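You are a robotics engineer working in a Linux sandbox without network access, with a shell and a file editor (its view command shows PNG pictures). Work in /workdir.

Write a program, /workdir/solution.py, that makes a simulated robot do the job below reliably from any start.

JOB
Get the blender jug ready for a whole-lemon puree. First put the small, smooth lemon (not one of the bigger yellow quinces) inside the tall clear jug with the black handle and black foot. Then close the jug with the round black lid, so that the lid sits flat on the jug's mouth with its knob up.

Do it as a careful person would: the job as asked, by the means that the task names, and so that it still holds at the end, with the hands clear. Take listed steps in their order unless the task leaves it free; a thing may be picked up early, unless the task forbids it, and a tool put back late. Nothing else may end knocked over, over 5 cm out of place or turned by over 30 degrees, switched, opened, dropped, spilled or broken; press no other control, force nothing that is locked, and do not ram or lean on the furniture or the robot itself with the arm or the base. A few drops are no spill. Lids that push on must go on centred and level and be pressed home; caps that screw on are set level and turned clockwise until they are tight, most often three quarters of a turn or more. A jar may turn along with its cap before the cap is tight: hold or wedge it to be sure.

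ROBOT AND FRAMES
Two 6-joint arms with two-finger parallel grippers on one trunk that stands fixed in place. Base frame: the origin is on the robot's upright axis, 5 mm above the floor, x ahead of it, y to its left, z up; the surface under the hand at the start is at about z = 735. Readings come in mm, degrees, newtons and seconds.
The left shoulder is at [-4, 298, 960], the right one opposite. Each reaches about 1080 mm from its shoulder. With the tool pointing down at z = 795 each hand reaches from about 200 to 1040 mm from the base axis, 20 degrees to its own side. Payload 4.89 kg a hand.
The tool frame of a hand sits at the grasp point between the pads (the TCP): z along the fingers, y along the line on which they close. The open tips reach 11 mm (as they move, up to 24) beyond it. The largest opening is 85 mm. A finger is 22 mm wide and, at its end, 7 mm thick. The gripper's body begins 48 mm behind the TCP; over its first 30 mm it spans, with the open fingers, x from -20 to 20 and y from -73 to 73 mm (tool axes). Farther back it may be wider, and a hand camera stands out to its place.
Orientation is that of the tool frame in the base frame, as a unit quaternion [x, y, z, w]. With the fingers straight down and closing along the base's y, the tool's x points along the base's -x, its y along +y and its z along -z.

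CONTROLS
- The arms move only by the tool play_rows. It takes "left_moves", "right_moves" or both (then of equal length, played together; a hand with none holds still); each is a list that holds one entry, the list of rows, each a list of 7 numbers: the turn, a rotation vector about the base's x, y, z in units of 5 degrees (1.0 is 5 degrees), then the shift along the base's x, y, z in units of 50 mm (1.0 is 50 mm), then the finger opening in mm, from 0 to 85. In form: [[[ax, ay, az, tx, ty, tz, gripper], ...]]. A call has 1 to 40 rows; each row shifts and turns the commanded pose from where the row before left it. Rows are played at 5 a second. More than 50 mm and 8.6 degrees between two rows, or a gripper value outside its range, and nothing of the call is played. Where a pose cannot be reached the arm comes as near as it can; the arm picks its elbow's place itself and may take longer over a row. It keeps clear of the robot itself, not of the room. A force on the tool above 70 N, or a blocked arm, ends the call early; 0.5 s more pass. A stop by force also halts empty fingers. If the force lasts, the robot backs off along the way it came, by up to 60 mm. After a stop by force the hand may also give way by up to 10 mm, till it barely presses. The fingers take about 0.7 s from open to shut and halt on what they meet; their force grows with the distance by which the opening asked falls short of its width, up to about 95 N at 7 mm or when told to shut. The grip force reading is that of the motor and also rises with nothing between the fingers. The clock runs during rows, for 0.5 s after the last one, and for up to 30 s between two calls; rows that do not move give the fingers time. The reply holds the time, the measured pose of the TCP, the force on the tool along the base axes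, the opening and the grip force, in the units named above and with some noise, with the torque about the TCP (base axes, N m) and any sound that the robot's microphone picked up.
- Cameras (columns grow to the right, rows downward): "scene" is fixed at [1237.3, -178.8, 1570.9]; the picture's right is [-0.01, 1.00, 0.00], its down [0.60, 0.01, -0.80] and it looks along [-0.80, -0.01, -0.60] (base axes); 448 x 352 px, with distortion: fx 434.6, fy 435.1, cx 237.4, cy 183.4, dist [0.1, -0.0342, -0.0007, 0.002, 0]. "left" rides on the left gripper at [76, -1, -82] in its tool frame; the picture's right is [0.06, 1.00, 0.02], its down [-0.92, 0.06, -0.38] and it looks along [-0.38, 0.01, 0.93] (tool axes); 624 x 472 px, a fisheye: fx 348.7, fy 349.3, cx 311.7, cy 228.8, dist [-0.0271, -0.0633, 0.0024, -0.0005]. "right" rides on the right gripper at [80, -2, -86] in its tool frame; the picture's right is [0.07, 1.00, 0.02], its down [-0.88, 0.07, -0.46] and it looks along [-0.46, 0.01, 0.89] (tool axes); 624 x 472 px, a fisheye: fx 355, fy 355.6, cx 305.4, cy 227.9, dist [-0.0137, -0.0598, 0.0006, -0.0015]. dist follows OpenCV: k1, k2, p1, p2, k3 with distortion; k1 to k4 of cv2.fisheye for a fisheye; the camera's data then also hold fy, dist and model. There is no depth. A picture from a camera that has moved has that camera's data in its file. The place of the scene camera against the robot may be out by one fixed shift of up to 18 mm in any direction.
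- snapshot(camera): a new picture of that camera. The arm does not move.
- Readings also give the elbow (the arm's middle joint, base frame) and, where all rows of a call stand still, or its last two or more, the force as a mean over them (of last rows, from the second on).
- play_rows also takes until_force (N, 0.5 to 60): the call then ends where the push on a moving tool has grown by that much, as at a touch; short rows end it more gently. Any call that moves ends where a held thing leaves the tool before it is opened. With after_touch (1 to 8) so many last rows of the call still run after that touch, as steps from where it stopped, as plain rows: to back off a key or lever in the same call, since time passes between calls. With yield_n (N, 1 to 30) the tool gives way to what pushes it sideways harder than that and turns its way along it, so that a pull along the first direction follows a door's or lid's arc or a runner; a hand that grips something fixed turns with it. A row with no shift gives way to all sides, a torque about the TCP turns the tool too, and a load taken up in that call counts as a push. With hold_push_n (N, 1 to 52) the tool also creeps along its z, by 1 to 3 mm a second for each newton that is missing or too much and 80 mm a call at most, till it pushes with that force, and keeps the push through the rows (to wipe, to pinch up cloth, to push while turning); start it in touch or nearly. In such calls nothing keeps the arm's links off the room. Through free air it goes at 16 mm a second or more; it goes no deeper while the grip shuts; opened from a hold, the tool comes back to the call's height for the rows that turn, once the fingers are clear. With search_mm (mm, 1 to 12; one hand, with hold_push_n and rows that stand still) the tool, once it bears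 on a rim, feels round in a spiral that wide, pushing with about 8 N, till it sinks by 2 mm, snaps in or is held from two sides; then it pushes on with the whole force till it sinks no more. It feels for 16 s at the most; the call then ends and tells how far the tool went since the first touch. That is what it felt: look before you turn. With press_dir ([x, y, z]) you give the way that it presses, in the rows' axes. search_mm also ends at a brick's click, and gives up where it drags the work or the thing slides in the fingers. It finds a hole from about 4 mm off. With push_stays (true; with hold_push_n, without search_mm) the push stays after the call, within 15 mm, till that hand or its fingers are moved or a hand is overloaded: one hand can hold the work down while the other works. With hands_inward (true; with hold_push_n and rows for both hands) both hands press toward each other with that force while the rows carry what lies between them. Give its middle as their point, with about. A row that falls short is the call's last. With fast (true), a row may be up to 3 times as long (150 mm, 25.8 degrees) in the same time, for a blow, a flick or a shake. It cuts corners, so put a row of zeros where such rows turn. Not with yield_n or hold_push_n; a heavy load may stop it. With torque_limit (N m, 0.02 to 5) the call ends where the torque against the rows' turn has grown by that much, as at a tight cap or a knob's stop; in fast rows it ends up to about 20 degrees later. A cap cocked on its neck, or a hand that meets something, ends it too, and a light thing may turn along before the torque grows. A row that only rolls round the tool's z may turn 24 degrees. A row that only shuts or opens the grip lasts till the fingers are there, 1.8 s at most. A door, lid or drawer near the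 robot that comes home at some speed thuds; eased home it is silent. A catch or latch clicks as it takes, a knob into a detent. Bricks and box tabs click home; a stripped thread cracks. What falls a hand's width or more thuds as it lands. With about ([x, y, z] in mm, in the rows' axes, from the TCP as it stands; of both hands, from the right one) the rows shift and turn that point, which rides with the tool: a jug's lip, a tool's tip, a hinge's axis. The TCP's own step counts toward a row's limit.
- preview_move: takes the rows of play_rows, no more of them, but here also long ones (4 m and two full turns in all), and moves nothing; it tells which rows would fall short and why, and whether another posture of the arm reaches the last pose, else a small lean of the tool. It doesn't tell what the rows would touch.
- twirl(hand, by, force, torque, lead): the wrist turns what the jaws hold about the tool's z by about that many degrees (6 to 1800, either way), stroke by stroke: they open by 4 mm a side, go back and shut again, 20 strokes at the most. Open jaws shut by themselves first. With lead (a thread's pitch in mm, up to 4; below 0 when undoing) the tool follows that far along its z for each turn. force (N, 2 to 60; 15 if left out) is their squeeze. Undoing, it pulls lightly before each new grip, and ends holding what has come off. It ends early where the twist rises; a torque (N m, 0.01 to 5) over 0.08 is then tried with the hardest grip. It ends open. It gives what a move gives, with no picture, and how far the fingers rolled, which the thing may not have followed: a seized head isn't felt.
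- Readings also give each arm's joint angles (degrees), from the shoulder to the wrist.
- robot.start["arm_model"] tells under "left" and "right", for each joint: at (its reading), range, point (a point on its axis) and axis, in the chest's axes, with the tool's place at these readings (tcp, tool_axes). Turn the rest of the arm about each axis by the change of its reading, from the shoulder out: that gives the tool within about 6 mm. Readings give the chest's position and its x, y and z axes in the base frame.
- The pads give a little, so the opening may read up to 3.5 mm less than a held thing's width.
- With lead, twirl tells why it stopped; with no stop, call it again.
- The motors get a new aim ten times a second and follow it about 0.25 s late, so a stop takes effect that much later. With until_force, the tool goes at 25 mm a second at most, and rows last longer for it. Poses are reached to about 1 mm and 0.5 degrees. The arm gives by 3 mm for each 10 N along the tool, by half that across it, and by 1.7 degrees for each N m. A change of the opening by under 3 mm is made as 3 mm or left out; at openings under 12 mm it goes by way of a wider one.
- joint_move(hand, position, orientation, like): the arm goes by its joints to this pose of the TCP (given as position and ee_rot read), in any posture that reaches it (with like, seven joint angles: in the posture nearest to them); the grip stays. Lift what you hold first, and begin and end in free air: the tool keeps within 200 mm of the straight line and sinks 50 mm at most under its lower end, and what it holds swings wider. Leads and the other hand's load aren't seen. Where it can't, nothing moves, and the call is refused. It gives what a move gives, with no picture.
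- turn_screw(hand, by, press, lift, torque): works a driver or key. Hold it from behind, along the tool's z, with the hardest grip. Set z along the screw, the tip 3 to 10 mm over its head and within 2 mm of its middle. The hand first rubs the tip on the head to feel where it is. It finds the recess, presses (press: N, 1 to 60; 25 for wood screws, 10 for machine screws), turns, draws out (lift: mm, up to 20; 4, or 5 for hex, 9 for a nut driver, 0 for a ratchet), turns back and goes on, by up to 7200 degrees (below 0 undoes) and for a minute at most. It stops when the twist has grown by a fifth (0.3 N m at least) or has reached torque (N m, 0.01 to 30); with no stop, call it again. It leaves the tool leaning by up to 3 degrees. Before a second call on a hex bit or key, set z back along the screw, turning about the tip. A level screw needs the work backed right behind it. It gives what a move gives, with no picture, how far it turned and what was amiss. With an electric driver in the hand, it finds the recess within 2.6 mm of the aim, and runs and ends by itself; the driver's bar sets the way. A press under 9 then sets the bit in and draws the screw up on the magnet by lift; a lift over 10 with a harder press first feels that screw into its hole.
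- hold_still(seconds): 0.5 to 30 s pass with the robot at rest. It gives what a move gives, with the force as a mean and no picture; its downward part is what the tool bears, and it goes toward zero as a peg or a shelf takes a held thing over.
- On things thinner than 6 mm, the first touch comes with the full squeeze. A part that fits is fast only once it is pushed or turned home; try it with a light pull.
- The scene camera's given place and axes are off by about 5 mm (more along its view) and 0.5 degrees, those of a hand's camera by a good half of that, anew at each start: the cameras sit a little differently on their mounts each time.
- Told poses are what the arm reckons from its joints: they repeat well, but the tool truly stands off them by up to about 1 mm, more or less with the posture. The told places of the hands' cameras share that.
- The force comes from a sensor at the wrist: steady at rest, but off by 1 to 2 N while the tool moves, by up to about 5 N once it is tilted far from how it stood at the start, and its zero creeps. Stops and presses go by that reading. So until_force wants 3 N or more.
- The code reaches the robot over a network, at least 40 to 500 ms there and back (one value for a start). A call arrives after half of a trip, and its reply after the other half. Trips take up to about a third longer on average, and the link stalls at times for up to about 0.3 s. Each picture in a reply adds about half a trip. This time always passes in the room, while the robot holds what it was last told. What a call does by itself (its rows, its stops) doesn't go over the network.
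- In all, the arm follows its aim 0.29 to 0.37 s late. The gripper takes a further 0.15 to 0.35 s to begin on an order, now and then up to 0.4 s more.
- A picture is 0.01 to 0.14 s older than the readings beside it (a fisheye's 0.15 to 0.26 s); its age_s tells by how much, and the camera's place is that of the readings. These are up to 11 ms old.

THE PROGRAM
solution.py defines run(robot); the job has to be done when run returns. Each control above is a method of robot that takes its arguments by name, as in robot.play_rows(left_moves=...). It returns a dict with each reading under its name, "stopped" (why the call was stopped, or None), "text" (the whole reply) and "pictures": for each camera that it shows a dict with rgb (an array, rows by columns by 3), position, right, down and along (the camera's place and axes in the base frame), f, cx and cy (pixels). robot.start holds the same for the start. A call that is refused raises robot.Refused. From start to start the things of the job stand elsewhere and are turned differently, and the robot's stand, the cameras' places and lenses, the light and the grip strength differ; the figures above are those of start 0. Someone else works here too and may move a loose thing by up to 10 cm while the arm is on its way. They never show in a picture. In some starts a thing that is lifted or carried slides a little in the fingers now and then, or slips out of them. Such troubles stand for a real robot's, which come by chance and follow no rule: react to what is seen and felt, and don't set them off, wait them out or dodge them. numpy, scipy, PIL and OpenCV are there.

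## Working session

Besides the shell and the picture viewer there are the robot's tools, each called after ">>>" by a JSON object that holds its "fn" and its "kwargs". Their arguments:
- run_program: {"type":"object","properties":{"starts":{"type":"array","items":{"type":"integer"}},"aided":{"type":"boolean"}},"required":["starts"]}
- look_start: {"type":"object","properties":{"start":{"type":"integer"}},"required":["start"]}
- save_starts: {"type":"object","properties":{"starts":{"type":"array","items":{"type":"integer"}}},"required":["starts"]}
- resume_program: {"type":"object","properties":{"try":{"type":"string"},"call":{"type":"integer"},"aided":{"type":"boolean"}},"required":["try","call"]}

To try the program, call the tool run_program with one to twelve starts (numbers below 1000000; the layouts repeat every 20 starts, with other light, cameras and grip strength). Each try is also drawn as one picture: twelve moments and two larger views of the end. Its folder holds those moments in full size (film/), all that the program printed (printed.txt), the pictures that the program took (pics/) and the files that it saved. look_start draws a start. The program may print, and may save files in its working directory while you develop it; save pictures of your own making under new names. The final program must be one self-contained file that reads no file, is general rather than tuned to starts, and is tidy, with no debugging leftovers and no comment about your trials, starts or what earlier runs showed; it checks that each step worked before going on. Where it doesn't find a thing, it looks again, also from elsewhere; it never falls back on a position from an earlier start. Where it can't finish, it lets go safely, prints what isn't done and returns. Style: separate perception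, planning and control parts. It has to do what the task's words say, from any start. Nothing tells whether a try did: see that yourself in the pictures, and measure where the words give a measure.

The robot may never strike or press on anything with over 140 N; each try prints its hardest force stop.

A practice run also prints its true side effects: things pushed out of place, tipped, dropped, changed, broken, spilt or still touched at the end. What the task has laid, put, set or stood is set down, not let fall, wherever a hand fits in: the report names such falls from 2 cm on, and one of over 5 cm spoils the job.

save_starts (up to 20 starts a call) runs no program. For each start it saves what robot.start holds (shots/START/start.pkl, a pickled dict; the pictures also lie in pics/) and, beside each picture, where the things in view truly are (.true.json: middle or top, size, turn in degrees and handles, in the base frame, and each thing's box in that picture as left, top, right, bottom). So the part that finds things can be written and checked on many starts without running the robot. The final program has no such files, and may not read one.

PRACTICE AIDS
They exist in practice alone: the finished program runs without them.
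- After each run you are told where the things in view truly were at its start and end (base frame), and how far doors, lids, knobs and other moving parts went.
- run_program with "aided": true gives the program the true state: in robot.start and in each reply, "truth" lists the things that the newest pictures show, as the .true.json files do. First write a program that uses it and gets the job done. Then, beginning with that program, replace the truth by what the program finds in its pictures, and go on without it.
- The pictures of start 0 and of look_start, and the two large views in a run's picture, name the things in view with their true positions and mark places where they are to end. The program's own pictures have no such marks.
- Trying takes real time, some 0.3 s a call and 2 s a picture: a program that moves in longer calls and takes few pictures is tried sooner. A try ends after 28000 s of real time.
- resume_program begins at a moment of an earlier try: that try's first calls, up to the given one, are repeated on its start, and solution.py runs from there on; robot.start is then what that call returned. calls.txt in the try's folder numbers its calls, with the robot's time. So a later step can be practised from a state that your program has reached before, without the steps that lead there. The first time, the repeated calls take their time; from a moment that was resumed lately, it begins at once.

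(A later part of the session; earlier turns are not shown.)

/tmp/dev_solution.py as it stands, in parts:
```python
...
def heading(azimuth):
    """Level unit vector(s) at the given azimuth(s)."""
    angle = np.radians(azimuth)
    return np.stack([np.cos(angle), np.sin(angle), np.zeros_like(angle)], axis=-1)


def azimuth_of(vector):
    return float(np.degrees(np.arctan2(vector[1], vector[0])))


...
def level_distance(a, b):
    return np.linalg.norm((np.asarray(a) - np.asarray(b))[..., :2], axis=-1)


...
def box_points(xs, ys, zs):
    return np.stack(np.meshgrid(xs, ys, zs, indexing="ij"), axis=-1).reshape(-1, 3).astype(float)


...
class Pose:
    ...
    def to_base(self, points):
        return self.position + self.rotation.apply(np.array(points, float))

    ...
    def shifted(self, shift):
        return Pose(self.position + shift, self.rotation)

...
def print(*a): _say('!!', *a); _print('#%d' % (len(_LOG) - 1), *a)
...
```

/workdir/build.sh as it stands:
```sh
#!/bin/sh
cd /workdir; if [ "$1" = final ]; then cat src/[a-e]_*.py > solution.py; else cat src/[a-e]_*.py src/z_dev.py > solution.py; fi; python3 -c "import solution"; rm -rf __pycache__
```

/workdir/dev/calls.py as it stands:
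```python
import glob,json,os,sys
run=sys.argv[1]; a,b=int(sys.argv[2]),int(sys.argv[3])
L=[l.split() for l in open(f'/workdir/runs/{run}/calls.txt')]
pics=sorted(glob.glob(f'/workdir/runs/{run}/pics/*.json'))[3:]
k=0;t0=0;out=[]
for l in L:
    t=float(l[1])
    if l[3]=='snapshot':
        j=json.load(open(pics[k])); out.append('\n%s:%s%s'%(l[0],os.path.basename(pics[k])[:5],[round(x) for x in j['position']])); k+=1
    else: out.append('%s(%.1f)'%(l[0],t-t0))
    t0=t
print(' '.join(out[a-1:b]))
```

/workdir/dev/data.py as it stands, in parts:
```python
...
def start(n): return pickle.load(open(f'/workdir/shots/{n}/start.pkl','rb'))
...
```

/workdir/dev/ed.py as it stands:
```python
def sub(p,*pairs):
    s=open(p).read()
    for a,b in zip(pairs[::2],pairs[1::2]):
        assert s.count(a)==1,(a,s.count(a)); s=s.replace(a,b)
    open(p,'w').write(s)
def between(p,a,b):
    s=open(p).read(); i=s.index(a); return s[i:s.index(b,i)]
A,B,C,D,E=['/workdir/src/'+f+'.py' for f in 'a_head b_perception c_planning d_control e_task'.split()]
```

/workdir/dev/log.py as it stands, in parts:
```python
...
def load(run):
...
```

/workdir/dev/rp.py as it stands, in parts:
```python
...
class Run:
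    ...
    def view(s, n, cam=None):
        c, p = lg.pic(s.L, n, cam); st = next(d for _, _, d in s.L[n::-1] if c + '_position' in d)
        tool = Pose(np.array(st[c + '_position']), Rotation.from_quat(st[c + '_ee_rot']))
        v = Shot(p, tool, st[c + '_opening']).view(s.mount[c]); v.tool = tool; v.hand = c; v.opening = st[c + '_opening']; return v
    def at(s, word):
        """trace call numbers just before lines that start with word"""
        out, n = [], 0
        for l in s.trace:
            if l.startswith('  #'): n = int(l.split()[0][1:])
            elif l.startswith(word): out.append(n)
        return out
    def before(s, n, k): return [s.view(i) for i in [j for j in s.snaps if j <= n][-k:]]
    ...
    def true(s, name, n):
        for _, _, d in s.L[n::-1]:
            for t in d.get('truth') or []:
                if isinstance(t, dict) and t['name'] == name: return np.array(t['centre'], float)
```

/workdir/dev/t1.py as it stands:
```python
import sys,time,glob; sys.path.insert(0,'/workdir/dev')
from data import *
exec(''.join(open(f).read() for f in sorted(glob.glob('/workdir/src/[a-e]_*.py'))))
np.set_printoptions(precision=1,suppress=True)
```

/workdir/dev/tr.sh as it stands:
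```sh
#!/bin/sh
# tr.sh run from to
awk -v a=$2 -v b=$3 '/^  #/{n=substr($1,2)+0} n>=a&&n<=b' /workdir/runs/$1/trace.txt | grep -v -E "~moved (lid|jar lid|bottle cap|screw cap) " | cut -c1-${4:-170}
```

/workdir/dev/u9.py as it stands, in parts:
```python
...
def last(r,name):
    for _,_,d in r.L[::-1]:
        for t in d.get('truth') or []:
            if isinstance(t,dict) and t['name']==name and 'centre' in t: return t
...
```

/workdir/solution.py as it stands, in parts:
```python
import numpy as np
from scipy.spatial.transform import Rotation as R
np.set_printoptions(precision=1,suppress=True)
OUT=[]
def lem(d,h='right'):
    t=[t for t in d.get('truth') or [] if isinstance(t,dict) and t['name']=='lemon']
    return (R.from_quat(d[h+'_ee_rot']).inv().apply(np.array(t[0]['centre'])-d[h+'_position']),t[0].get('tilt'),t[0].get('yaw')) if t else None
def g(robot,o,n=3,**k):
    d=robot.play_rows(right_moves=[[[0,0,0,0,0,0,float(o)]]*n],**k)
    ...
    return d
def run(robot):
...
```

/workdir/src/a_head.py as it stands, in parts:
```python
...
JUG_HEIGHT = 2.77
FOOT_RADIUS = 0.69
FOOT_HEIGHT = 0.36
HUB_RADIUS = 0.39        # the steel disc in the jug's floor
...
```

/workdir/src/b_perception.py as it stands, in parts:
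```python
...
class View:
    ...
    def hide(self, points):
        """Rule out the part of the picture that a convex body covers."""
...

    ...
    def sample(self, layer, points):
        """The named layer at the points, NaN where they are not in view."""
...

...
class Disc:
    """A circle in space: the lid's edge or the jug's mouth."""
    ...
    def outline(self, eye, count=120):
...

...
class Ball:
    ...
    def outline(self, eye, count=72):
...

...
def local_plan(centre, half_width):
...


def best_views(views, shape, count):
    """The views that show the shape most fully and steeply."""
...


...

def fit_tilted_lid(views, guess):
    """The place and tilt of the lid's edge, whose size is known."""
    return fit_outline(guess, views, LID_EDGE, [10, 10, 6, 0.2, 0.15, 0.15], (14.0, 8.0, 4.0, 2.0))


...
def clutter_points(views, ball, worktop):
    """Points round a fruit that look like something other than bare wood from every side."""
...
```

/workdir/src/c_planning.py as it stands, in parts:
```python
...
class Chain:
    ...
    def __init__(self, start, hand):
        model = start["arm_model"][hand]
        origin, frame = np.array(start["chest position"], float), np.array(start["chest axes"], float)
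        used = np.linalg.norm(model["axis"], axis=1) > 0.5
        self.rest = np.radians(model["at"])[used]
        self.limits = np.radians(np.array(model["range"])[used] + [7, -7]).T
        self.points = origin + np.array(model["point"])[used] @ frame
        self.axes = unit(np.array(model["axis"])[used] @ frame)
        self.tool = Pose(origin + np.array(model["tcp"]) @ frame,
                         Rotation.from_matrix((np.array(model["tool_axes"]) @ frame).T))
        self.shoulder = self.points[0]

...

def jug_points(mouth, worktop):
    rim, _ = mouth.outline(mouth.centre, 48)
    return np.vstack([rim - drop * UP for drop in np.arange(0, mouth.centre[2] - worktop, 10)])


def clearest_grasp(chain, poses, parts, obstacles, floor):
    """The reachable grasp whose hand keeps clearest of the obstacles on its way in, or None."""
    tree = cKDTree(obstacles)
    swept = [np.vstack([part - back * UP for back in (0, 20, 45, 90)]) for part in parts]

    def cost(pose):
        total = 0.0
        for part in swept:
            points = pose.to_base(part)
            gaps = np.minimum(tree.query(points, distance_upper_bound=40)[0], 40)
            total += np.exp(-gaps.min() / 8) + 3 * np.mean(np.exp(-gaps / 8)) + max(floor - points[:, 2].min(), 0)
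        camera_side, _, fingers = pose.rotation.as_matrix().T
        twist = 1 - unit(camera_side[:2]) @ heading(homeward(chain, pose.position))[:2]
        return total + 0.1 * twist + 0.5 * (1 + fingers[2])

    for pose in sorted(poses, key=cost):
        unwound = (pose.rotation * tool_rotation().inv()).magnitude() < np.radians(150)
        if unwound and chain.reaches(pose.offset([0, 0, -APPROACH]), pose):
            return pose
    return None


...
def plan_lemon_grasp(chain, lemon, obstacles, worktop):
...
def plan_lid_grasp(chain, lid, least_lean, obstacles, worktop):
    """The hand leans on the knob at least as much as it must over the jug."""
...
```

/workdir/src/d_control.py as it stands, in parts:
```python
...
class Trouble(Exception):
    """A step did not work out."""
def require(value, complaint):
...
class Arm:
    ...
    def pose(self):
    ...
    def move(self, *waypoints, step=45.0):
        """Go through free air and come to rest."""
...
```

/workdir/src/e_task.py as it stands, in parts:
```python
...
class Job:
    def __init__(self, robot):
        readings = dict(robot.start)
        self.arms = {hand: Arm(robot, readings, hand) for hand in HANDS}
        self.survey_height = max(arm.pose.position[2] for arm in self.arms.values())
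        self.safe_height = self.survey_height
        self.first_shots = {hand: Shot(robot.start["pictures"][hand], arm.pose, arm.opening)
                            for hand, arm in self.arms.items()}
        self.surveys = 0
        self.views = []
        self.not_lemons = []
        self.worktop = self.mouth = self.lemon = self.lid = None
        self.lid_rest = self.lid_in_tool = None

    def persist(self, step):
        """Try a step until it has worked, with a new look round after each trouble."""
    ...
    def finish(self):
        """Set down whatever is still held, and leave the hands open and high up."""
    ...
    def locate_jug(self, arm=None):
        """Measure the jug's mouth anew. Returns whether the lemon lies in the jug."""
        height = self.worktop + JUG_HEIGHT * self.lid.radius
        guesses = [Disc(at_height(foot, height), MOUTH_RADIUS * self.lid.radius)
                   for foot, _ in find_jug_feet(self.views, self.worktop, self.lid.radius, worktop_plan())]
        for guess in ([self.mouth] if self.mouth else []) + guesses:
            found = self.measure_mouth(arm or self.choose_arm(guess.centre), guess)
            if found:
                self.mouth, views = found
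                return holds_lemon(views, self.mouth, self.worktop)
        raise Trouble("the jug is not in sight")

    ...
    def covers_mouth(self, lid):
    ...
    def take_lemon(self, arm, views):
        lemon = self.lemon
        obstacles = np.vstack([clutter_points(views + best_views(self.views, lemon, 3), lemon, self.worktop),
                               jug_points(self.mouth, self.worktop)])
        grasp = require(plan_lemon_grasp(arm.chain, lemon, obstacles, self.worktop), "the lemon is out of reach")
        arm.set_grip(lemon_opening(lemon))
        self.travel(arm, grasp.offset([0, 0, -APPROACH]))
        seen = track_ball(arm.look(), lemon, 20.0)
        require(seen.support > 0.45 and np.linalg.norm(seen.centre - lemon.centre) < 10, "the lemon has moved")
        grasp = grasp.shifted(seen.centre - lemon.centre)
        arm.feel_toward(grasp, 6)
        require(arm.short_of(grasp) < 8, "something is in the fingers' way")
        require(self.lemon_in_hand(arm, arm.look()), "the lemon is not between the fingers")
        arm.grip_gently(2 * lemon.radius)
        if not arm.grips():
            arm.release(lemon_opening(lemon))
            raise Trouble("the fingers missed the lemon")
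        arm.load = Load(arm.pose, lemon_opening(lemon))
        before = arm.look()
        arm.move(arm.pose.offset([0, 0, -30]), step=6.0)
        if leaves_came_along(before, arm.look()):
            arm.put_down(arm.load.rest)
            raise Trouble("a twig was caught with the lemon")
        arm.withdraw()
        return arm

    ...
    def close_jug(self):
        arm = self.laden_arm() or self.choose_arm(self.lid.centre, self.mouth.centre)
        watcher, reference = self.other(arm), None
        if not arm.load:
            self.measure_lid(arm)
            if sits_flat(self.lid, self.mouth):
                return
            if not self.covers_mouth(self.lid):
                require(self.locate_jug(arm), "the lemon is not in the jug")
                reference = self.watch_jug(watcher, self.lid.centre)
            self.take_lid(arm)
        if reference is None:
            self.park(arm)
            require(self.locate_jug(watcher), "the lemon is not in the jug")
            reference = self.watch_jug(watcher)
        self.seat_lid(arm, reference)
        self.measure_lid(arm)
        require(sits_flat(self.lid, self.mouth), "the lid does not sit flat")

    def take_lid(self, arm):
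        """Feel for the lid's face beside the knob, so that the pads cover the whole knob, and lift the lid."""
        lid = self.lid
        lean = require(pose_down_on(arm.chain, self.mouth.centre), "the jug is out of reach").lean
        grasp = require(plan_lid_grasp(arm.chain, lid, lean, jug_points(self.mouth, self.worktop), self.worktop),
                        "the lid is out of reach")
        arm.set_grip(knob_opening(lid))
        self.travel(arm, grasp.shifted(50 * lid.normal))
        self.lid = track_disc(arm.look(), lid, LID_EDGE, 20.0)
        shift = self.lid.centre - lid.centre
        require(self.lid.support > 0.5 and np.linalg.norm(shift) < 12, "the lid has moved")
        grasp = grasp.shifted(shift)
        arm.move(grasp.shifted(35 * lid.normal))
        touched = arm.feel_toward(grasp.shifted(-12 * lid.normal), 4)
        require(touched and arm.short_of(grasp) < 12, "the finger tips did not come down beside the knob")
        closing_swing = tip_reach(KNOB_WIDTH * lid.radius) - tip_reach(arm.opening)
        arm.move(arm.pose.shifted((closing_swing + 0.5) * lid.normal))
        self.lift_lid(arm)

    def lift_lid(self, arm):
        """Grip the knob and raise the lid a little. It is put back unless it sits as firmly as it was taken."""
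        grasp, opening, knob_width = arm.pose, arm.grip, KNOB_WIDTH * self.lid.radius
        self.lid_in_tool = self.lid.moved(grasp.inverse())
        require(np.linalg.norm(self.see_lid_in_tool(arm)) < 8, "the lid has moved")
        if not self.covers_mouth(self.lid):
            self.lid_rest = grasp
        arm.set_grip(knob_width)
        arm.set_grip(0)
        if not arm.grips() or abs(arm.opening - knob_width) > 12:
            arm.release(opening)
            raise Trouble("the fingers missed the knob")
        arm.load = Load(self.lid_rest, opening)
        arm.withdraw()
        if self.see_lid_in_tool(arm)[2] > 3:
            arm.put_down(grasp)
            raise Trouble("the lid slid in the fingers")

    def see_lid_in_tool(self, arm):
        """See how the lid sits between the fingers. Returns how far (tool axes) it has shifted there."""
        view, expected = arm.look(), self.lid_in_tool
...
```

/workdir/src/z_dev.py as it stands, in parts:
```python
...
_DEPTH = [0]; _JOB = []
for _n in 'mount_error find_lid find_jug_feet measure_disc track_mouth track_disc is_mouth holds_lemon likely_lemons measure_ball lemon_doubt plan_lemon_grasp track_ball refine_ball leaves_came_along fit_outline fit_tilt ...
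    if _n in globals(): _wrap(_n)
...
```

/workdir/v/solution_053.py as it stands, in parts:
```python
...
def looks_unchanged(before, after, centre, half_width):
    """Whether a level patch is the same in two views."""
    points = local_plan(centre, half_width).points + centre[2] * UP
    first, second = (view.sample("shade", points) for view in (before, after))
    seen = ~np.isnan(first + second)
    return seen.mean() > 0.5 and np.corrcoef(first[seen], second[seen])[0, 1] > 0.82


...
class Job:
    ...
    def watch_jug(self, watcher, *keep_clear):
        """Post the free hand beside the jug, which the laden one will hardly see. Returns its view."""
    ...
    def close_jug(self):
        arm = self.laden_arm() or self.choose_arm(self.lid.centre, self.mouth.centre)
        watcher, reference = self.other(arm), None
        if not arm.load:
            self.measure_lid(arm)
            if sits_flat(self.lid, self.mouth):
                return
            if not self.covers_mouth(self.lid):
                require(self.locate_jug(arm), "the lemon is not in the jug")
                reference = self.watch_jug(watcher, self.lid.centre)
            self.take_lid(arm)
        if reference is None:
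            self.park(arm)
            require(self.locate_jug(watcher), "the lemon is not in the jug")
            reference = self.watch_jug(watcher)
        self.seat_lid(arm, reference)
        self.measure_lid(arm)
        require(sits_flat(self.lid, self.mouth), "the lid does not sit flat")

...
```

```bash
cd /workdir/dev && cat > e_tmp.py <<'E'
from ed import *
sub(A,'''FOOT_RADIUS = 0.69
''','''HANDLE_REACH = 1.67      # from the jug's axis
FOOT_RADIUS = 0.69
''')
sub(B,'''def fit_tilted_lid(''','''def find_handle(views, mouth):
    """The azimuth of the jug's handle: a narrow dark bar that stands out from just under the rim."""
    azimuths = np.arange(0.0, 360.0, 3.0)
    spokes = np.linspace(1.15, 1.6, 10)[:, None, None] * heading(azimuths) - 0.25 * UP
    shade = np.array([view.sample("shade", mouth.centre + mouth.radius * spokes) for view in views])
    darker = shade - np.fmax(np.roll(shade, 4, axis=2), np.roll(shade, -4, axis=2))
    score = np.nan_to_num(np.tanh(darker / 0.3)).mean(axis=(0, 1))
    return float(azimuths[np.argmax(ndimage.uniform_filter1d(score, 3, mode="wrap"))])


def fit_tilted_lid(''')
E
python e_tmp.py; cat > s4.py <<'E'
from rp import *
import glob,re
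rows=[]
for d in sorted(glob.glob('../runs/0[1245]*/trace.txt')):
    run=d.split('/')[-2]
    if run<'018': continue
    r=Run(run); n=0; last=None
    yaw=[t['yaw'] for _,_,dd in r.L for t in dd.get('truth') or [] if isinstance(t,dict) and t['name']=='blender jug']
    if not yaw: continue
    for l in r.trace:
        if l.startswith('  #'): n=int(l.split()[0][1:])
        elif l.startswith('measure_disc'): last=l
        elif l.startswith('is_mouth True'):
            c=np.array(last.split('[')[1].split(']')[0].split(),float); R_=float(re.search(r' r([\d.]+)',last).group(1))
            vs=r.before(n,2); st=next(x for _,_,x in r.L[n::-1] if 'left_finger_force' in x)
            a=find_handle(vs,Disc(c,R_)); rows.append(((a-yaw[0]+180)%360-180,run,n,vs[0].hand,vs[0].opening,st[vs[0].hand+'_finger_force']>3,yaw[0]))
free=[x for x in rows if not x[5]]
print(len(free),np.percentile([abs(x[0]) for x in free],[50,90,95,99]))
bad=[x for x in free if abs(x[0])>8]; print(len(bad),'laden bad',sum(abs(x[0])>8 for x in rows if x[5]),'of',len(rows)-len(free))
for x in bad[:25]: print('%.0f %s %d %s o%.0f %s yaw %.0f'%x)
E
python s4.py
```

```text
220 [1. 2. 2. 3.]
0 laden bad 1 of 51
```

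```bash
cd /workdir/dev && cat > e_tmp.py <<'E'
from ed import *
sub(C,between(C,"def jug_points(","def clearest_grasp("),'''def jug_points(mouth, handle_azimuth, worktop):
    """Points round the room that the jug takes up, with all that lies under its rim and handle."""
    size = mouth.radius / MOUTH_RADIUS
    bar = size * box_points(np.linspace(MOUTH_RADIUS, HANDLE_REACH, 8), [-0.13, 0.13], [0])
    handle = Pose(mouth.centre, Rotation.from_euler("z", handle_azimuth, degrees=True)).to_base(bar)
    top = np.vstack([mouth.outline(mouth.centre, 48)[0], handle])
    return np.vstack([top - drop * UP for drop in np.arange(0, mouth.centre[2] - worktop, 10)])


def shift_clear(lid, mouth, jug):
    """The level shift, often none, after which the lid can rise past the jug's points."""
    away = heading(azimuth_of(lid.centre - mouth.centre))
    shift = np.zeros(3)
    while level_distance(jug, lid.centre + shift).min() < lid.radius + 16:
        shift += 4 * away
    return shift


''')
sub(E,"self.worktop = self.mouth = self.lemon = self.lid = None","self.worktop = self.mouth = self.jug = self.lemon = self.lid = None",
'''                self.mouth, views = found
''','''                self.mouth, views = found
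                self.jug = jug_points(self.mouth, find_handle(views, self.mouth), self.worktop)
''','"""Measure the jug\'s mouth anew.','"""Measure the jug anew.',
'''        obstacles = np.vstack([clutter_points(views + best_views(self.views, lemon, 3), lemon, self.worktop),
                               jug_points(self.mouth, self.worktop)])
        grasp = require(plan_lemon_grasp(arm.chain, lemon, obstacles, self.worktop), "the lemon is out of reach")
''','''        clutter = clutter_points(views + best_views(self.views, lemon, 3), lemon, self.worktop)
        grasp = require(plan_lemon_grasp(arm.chain, lemon, np.vstack([clutter, self.jug]), self.worktop),
                        "the lemon is out of reach")
''','''plan_lid_grasp(arm.chain, lid, lean, jug_points(self.mouth, self.worktop), self.worktop),
                        "the lid is out of reach")''','''plan_lid_grasp(arm.chain, lid, lean, self.jug, self.worktop), "the lid is out of reach")''',
'''        """Grip the knob and raise the lid a little. It is put back unless it sits as firmly as it was taken."""
''','''        """Grip the knob, raise the lid a little and draw it clear of the jug. If it slides, it is put back."""
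''','''        if not self.covers_mouth(self.lid):
            self.lid_rest = grasp
''','''        aside = np.zeros(3)
        if not self.covers_mouth(self.lid):
            aside = shift_clear(self.lid, self.mouth, self.jug)
            self.lid_rest = grasp.shifted(aside)
''','''            raise Trouble("the lid slid in the fingers")
''','''            raise Trouble("the lid slid in the fingers")
        if aside.any():
            arm.move(arm.pose.shifted(aside), step=12.0)
''')
sub('/workdir/src/z_dev.py',"sits_flat entry_depth","sits_flat shift_clear find_handle entry_depth")
E
python e_tmp.py && cd .. && ./build.sh && awk 'length>120' src/[a-e]_*.py
cat >> solution.py <<'E'

# resume test: go on from the lid step
def _run(robot):
    for h in HANDS: robot.start['pictures'][h] = robot.snapshot(camera=h)['pictures'][h]
    robot.start['arm_model'] = _pk.load(open('/workdir/shots/7/start.pkl','rb'))['arm_model'] if 'arm_model' not in robot.start else robot.start['arm_model']
    job = Job(robot)
    print(job.persist(job.fill_jug), job.persist(job.close_jug)); job.finish()
E
python - <<'E'
import pickle,re
m=pickle.load(open('/workdir/shots/7/start.pkl','rb'))['arm_model']
s=open('/workdir/solution.py').read().replace("_pk.load(open('/workdir/shots/7/start.pkl','rb'))['arm_model']",repr(m))
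open('/workdir/solution.py','w').write(s)
E
cd dev; python calls.py 054_start247 76 81
```

```text
76(3.0) 
77:098_r[497, -172, 1234] 78(3.1) 
79:100_r[218, -233, 1234] 80(5.1) 81(2.7)
```

>>> {"fn": "resume_program", "kwargs": {"try": "054_start247", "call": 78, "aided": true}}

```text
start 247: the program ran to its end; ended at 495 s after 173 calls; force stops 0; side effects: none; picture: runs/056_start247/film.png
truly, at the start (base frame, mm): lemon middle [680.0, -399.0, 707.0], turned -92.0 degrees; blender jug middle [464.0, 53.0, 778.0], turned -5.0 degrees; blender lid middle [383.0, 275.0, 697.0], turned -17.0 degrees; lid middle [676.0, 85.0, 939.0], turned -138.0 degrees; olive oil bottle middle [676.0, 85.0, 812.0], turned -138.0 degrees; pink rose middle [388.0, -258.0, 747.0], turned -92.0 degrees; evening primrose flower middle [415.0, -291.0, 744.0], turned -90.0 degrees; red rose middle [370.0, -292.0, 749.0], turned -92.0 degrees; mint sprig middle [450.0, -286.0, 716.0], turned -93.0 degrees; oval grater middle [538.0, -253.0, 698.0], turned -104.0 degrees; thyme sprig middle [466.0, -318.0, 711.0], turned -91.0 degrees; lemon balm sprig middle [443.0, -321.0, 721.0], turned -91.0 degrees; short yarrow sprig middle [382.0, -281.0, 713.0], turned -92.0 degrees; crumpled tissue middle [640.0, -272.0, 707.0]; clover sprig middle [385.0, -297.0, 707.0], turned -92.0 degrees; rosemary sprig middle [432.0, -346.0, 714.0], turned -90.0 degrees
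truly, at the end (base frame, mm): lemon middle [421.0, 68.0, 732.0], turned -6.0 degrees; blender jug middle [464.0, 52.0, 778.0], turned -4.0 degrees; blender lid middle [442.0, 52.0, 884.0], turned 4.0 degrees; open primrose flower middle [378.0, -427.0, 762.0], turned -92.0 degrees; mixing beaker middle [374.0, -423.0, 761.0], turned -154.0 degrees; peppermint sprig middle [367.0, -419.0, 750.0], turned -92.0 degrees; wooden spoon middle [401.0, -738.0, 831.0], turned 26.0 degrees; mortar middle [403.0, 459.0, 720.0], turned -87.0 degrees; bunch of leaves middle [374.0, -423.0, 705.0], turned -92.0 degrees; jar lid middle [436.0, 606.0, 721.0], turned -79.0 degrees; red rose middle [370.0, -292.0, 749.0], turned -92.0 degrees; lid middle [503.0, 647.0, 747.0], turned -108.0 degrees; evening primrose flower middle [415.0, -291.0, 744.0], turned -90.0 degrees; wide cooking pot middle [429.0, -714.0, 784.0], turned -92.0 degrees; white yarrow sprig middle [386.0, -352.0, 722.0], turned -90.0 degrees; marigold sprig middle [410.0, -350.0, 720.0], turned -90.0 degrees
truly, parts that move: spray button slides from 0 (shut) to 5 (open) mm: -0 at the start, -0 to -0 on the way, -0 at the end; dial turns from 0 (shut) to 355 (open) degrees: 0 at the start, 0 to 0 on the way, 0 at the end; lid safety pin slides from 0 (shut) to 5 (open) mm: -0 at the start, -0 to -0 on the way, -0 at the end
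#36 Trouble: the jug is not in sight.
#78 Trouble: the jug is not in sight.
#141 Trouble: the jug has moved.
#170 True True
cpu 60
```

```bash
cd /workdir/dev; ./tr.sh 056_start247 0 95 130 | grep -v -E "^  #" | head -24; ./tr.sh 056_start247 124 141 125
```

```text
mount_error [0.2 3.8 3.2]
mount_error [1.8 1.  4.2]
find_lid <[384.  174.7 695.2] r71.6 s0.90 t0.0 err lid [-3.  -1.3 -1.8]>
find_jug_feet [[[730.  860.  703.8], 0.11], [[ 690.  -595.   703.8], 0.11]]
track_mouth <[611.  840.5 876.3] r67.3 s0.74 t0.0>
track_mouth <[585.1 822.7 876.3] r67.3 s0.51 t0.0>
track_mouth <[573.  814.5 876.3] r67.3 s0.57 t0.0>
measure_disc <[573.4 814.3 895.2] r65.7 s0.43 t0.0>
is_mouth False
track_mouth <[ 654.8 -553.3  876.3] r67.3 s0.56 t0.0>
track_mouth <[ 574.3 -589.4  876.3] r67.3 s0.46 t0.0>
track_mouth <[ 505.3 -634.7  876.3] r67.3 s0.43 t0.0>
!! Trouble: the jug is not in sight.
find_lid <[383.6 175.2 695.3] r71.6 s0.86 t0.0 err lid [-3.4 -0.8 -1.7]>
find_jug_feet [[[ 685.  -590.   703.8], 0.10], [[730.  860.  703.8], 0.10]]
track_mouth <[ 653.1 -551.6  876.3] r67.3 s0.50 t0.0>
track_mouth <[ 659.5 -623.5  876.3] r67.3 s0.48 t0.0>
track_mouth <[ 632.  -561.6  876.3] r67.3 s0.57 t0.0>
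track_mouth <[624.1 826.6 876.3] r67.3 s0.54 t0.0>
track_mouth <[618.2 942.2 876.3] r67.3 s0.61 t0.0>
track_mouth <[643.1 975.5 876.3] r67.3 s0.55 t0.0>
!! Trouble: the jug is not in sight.
find_lid <[384.3 174.4 696.6] r71.5 s0.85 t0.0 err lid [-2.7 -1.6 -0.4]>
find_jug_feet [[[730.  860.  703.8], 0.12], [[ 690.  -595.   703.8], 0.11], [[435.   50.  703.8], 0.05]]
  #124 l [ 491.8   53.9 1021.3] F [-0.4, -0.2, -0.2] o 85 85.3 0.1   
  #125 snap left
track_mouth <[439.5  55.4 877.7] r67.2 s0.93 t0.0 err jug [-0.2  0.3  0.7]>
measure_disc <[439.5  55.4 877.5] r67.3 s0.88 t0.0 err jug [-0.2  0.3  0.5]>
is_mouth True
find_handle 357.00
holds_lemon True
  #126 r [ 399.3 -255.  1066.8] F [-0.6, 1.0, 0.2] o 85 84.7 0.0   
  #127 snap right
plan_lid_grasp <[384.5 176.4 718. ] cam 110 from 111 lean 24>
  #128 l [ 491.7   53.8 1021.3] F [-0.5, -0.5, -0.1] o 69 68.4 0.2   
  #129 l [383.2 175.9 767.8] F [-0.7, -0.7, 0.9] o 69 68.4 0.1   
  #130 snap left
track_disc <[387.  175.1 697.4] r71.1 s0.82 t0.5 err lid [-0.  -0.9  0.4]>
  #131 l [387.5 175.2 753.3] F [-0.5, -0.2, 0.4] o 69 68.4 0.1   
  #132 l [386.4 174.7 722.1] F [-0.5, -0.4, 2.6] o 69 68.4 0.2 {'until_force': 4} stopped in row 9 (left hand): the force on 
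  #133 l [386.4 174.9 726.5] F [-0.5, -0.7, 0.4] o 69 68.4 0.1   
  #134 snap left
fit_tilted_lid <[386.4 176.5 698.4] r71.1 s0.74 t1.4 err lid [-0.6  0.5  1.4]>
shift_clear [-9.6 22.   0. ]
  #135 l [386.4 174.9 726.5] F [-0.5, -0.5, 0.1] o 51 50.5 0.1   
  #136 l [386.6 174.9 726.7] F [-0.4, -0.1, 0.2] o 0 49.3 54.5   
  #137 l [387.4 174.8 753.1] F [-0.6, -0.8, -0.5] o 0 49.3 55.0   
  #138 snap left
fit_tilted_lid <[386.7 176.6 725. ] r71.1 s0.83 t3.6 err lid [-0.3  0.6  1. ]>
  #139 l [378.2 196.9 753.8] F [-0.1, -0.7, -0.3] o 0 49.3 54.8   
  #140 l [442.   52.7 946.2] F [-0.4, -0.2, -0.5] o 0 49.3 54.2   
  #141 snap right
looks_unchanged False
!! Trouble: the jug has moved.
```

```bash
cd /workdir/dev && cat > s5.py <<'E'
from rp import *
def corr(a,b,c,hw,shift=(0,0,0)):
    pts=local_plan(c,hw).points+c[2]*UP
    f,s=a.sample('shade',pts),b.sample('shade',pts+shift)
    k=~np.isnan(f+s); return np.round([k.mean(),np.corrcoef(f[k],s[k])[0,1]],2).tolist()
for run,n in (('056_start247',141),('044_start1050',104),('018_start37',110),('041_start1053',105),('044_start1011',72)):
    r=Run(run); ch=r.at('looks_unchanged')
    v=r.view(n); ref=max(i for i in r.snaps if i<n and i not in ch and r.L[i][1]['camera']==v.hand)
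    J=lambda n:[t for _,_,dd in r.L[:n+1] for t in dd.get('truth') or [] if isinstance(t,dict) and t['name']=='blender jug'][-1]
    t=J(n);p=np.array(t['centre'],float);a=np.radians(t['yaw']); p-=(t['size'][0]-t['size'][1]*1.025)/2*np.array([np.cos(a),np.sin(a),0]); p[2]=r.z0+FOOT_HEIGHT*r.R
    a=r.view(ref); plain=corr(a,v,p,.94*r.R); a.hide(Disc(r.true('blender lid',ref),r.R).outline(a.position)[0])
    print(run,'jug',J(ref)['centre'],J(ref)['yaw'],'->',t['centre'],t['yaw'],'plain',plain,'lid hidden',corr(a,v,p,.94*r.R),'10mm off',corr(a,v,p,.94*r.R,(10,0,0)))
E
python s5.py
```

```text
056_start247 jug [464.0, 53.0, 778.0] -5.0 -> [464.0, 53.0, 778.0] -5.0 plain [1.0, 0.82] lid hidden [0.81, 0.98] 10mm off [0.81, 0.61]
044_start1050 jug [576.0, 24.0, 817.0] -161.0 -> [576.0, 24.0, 817.0] -161.0 plain [1.0, 0.89] lid hidden [0.9, 0.99] 10mm off [0.9, 0.65]
018_start37 jug [628.0, 70.0, 869.0] 175.0 -> [628.0, 70.0, 869.0] 175.0 plain [1.0, 0.96] lid hidden [0.89, 1.0] 10mm off [0.89, 0.65]
041_start1053 jug [466.0, 159.0, 827.0] -145.0 -> [466.0, 159.0, 827.0] -145.0 plain [1.0, 0.96] lid hidden [0.9, 1.0] 10mm off [0.9, 0.58]
044_start1011 jug [465.0, 40.0, 778.0] -90.0 -> [465.0, 40.0, 778.0] -90.0 plain [1.0, 0.98] lid hidden [0.96, 0.99] 10mm off [0.96, 0.57]
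```

```bash
cd /workdir/dev && cat > e_tmp.py <<'E'
from ed import *
sub(B,"[0, 1] > 0.82","[0, 1] > 0.88")
sub(E,'''                reference = self.watch_jug(watcher, self.lid.centre)
''','''                reference = self.watch_jug(watcher, self.lid.centre)
                reference.hide(self.lid.outline(reference.position)[0])
''')
E
python e_tmp.py && cd .. && ./build.sh final && cp solution.py v/solution_057.py; awk 'length>120' solution.py; grep -n -E "open\(|pickle|truth|import " solution.py; tail -14 solution.py
```

```text
6:from dataclasses import dataclass, field, replace
7:from functools import cached_property
9:import cv2
10:import numpy as np
11:from scipy import ndimage
12:from scipy.optimize import least_squares
13:from scipy.spatial import cKDTree
14:from scipy.spatial.transform import Rotation
        arm.withdraw()


def run(robot):
    job = Job(robot)
    filled = job.persist(job.fill_jug)
    closed = filled and job.persist(job.close_jug)
    job.finish()
    if closed:
        print("Done: the lemon is in the jug and the lid sits flat on its mouth.")
    elif filled:
        print("Not done: the lemon is in the jug, but the lid is not seated.")
    else:
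        print("Not done: the lemon is not in the jug, and the jug is not closed.")
```

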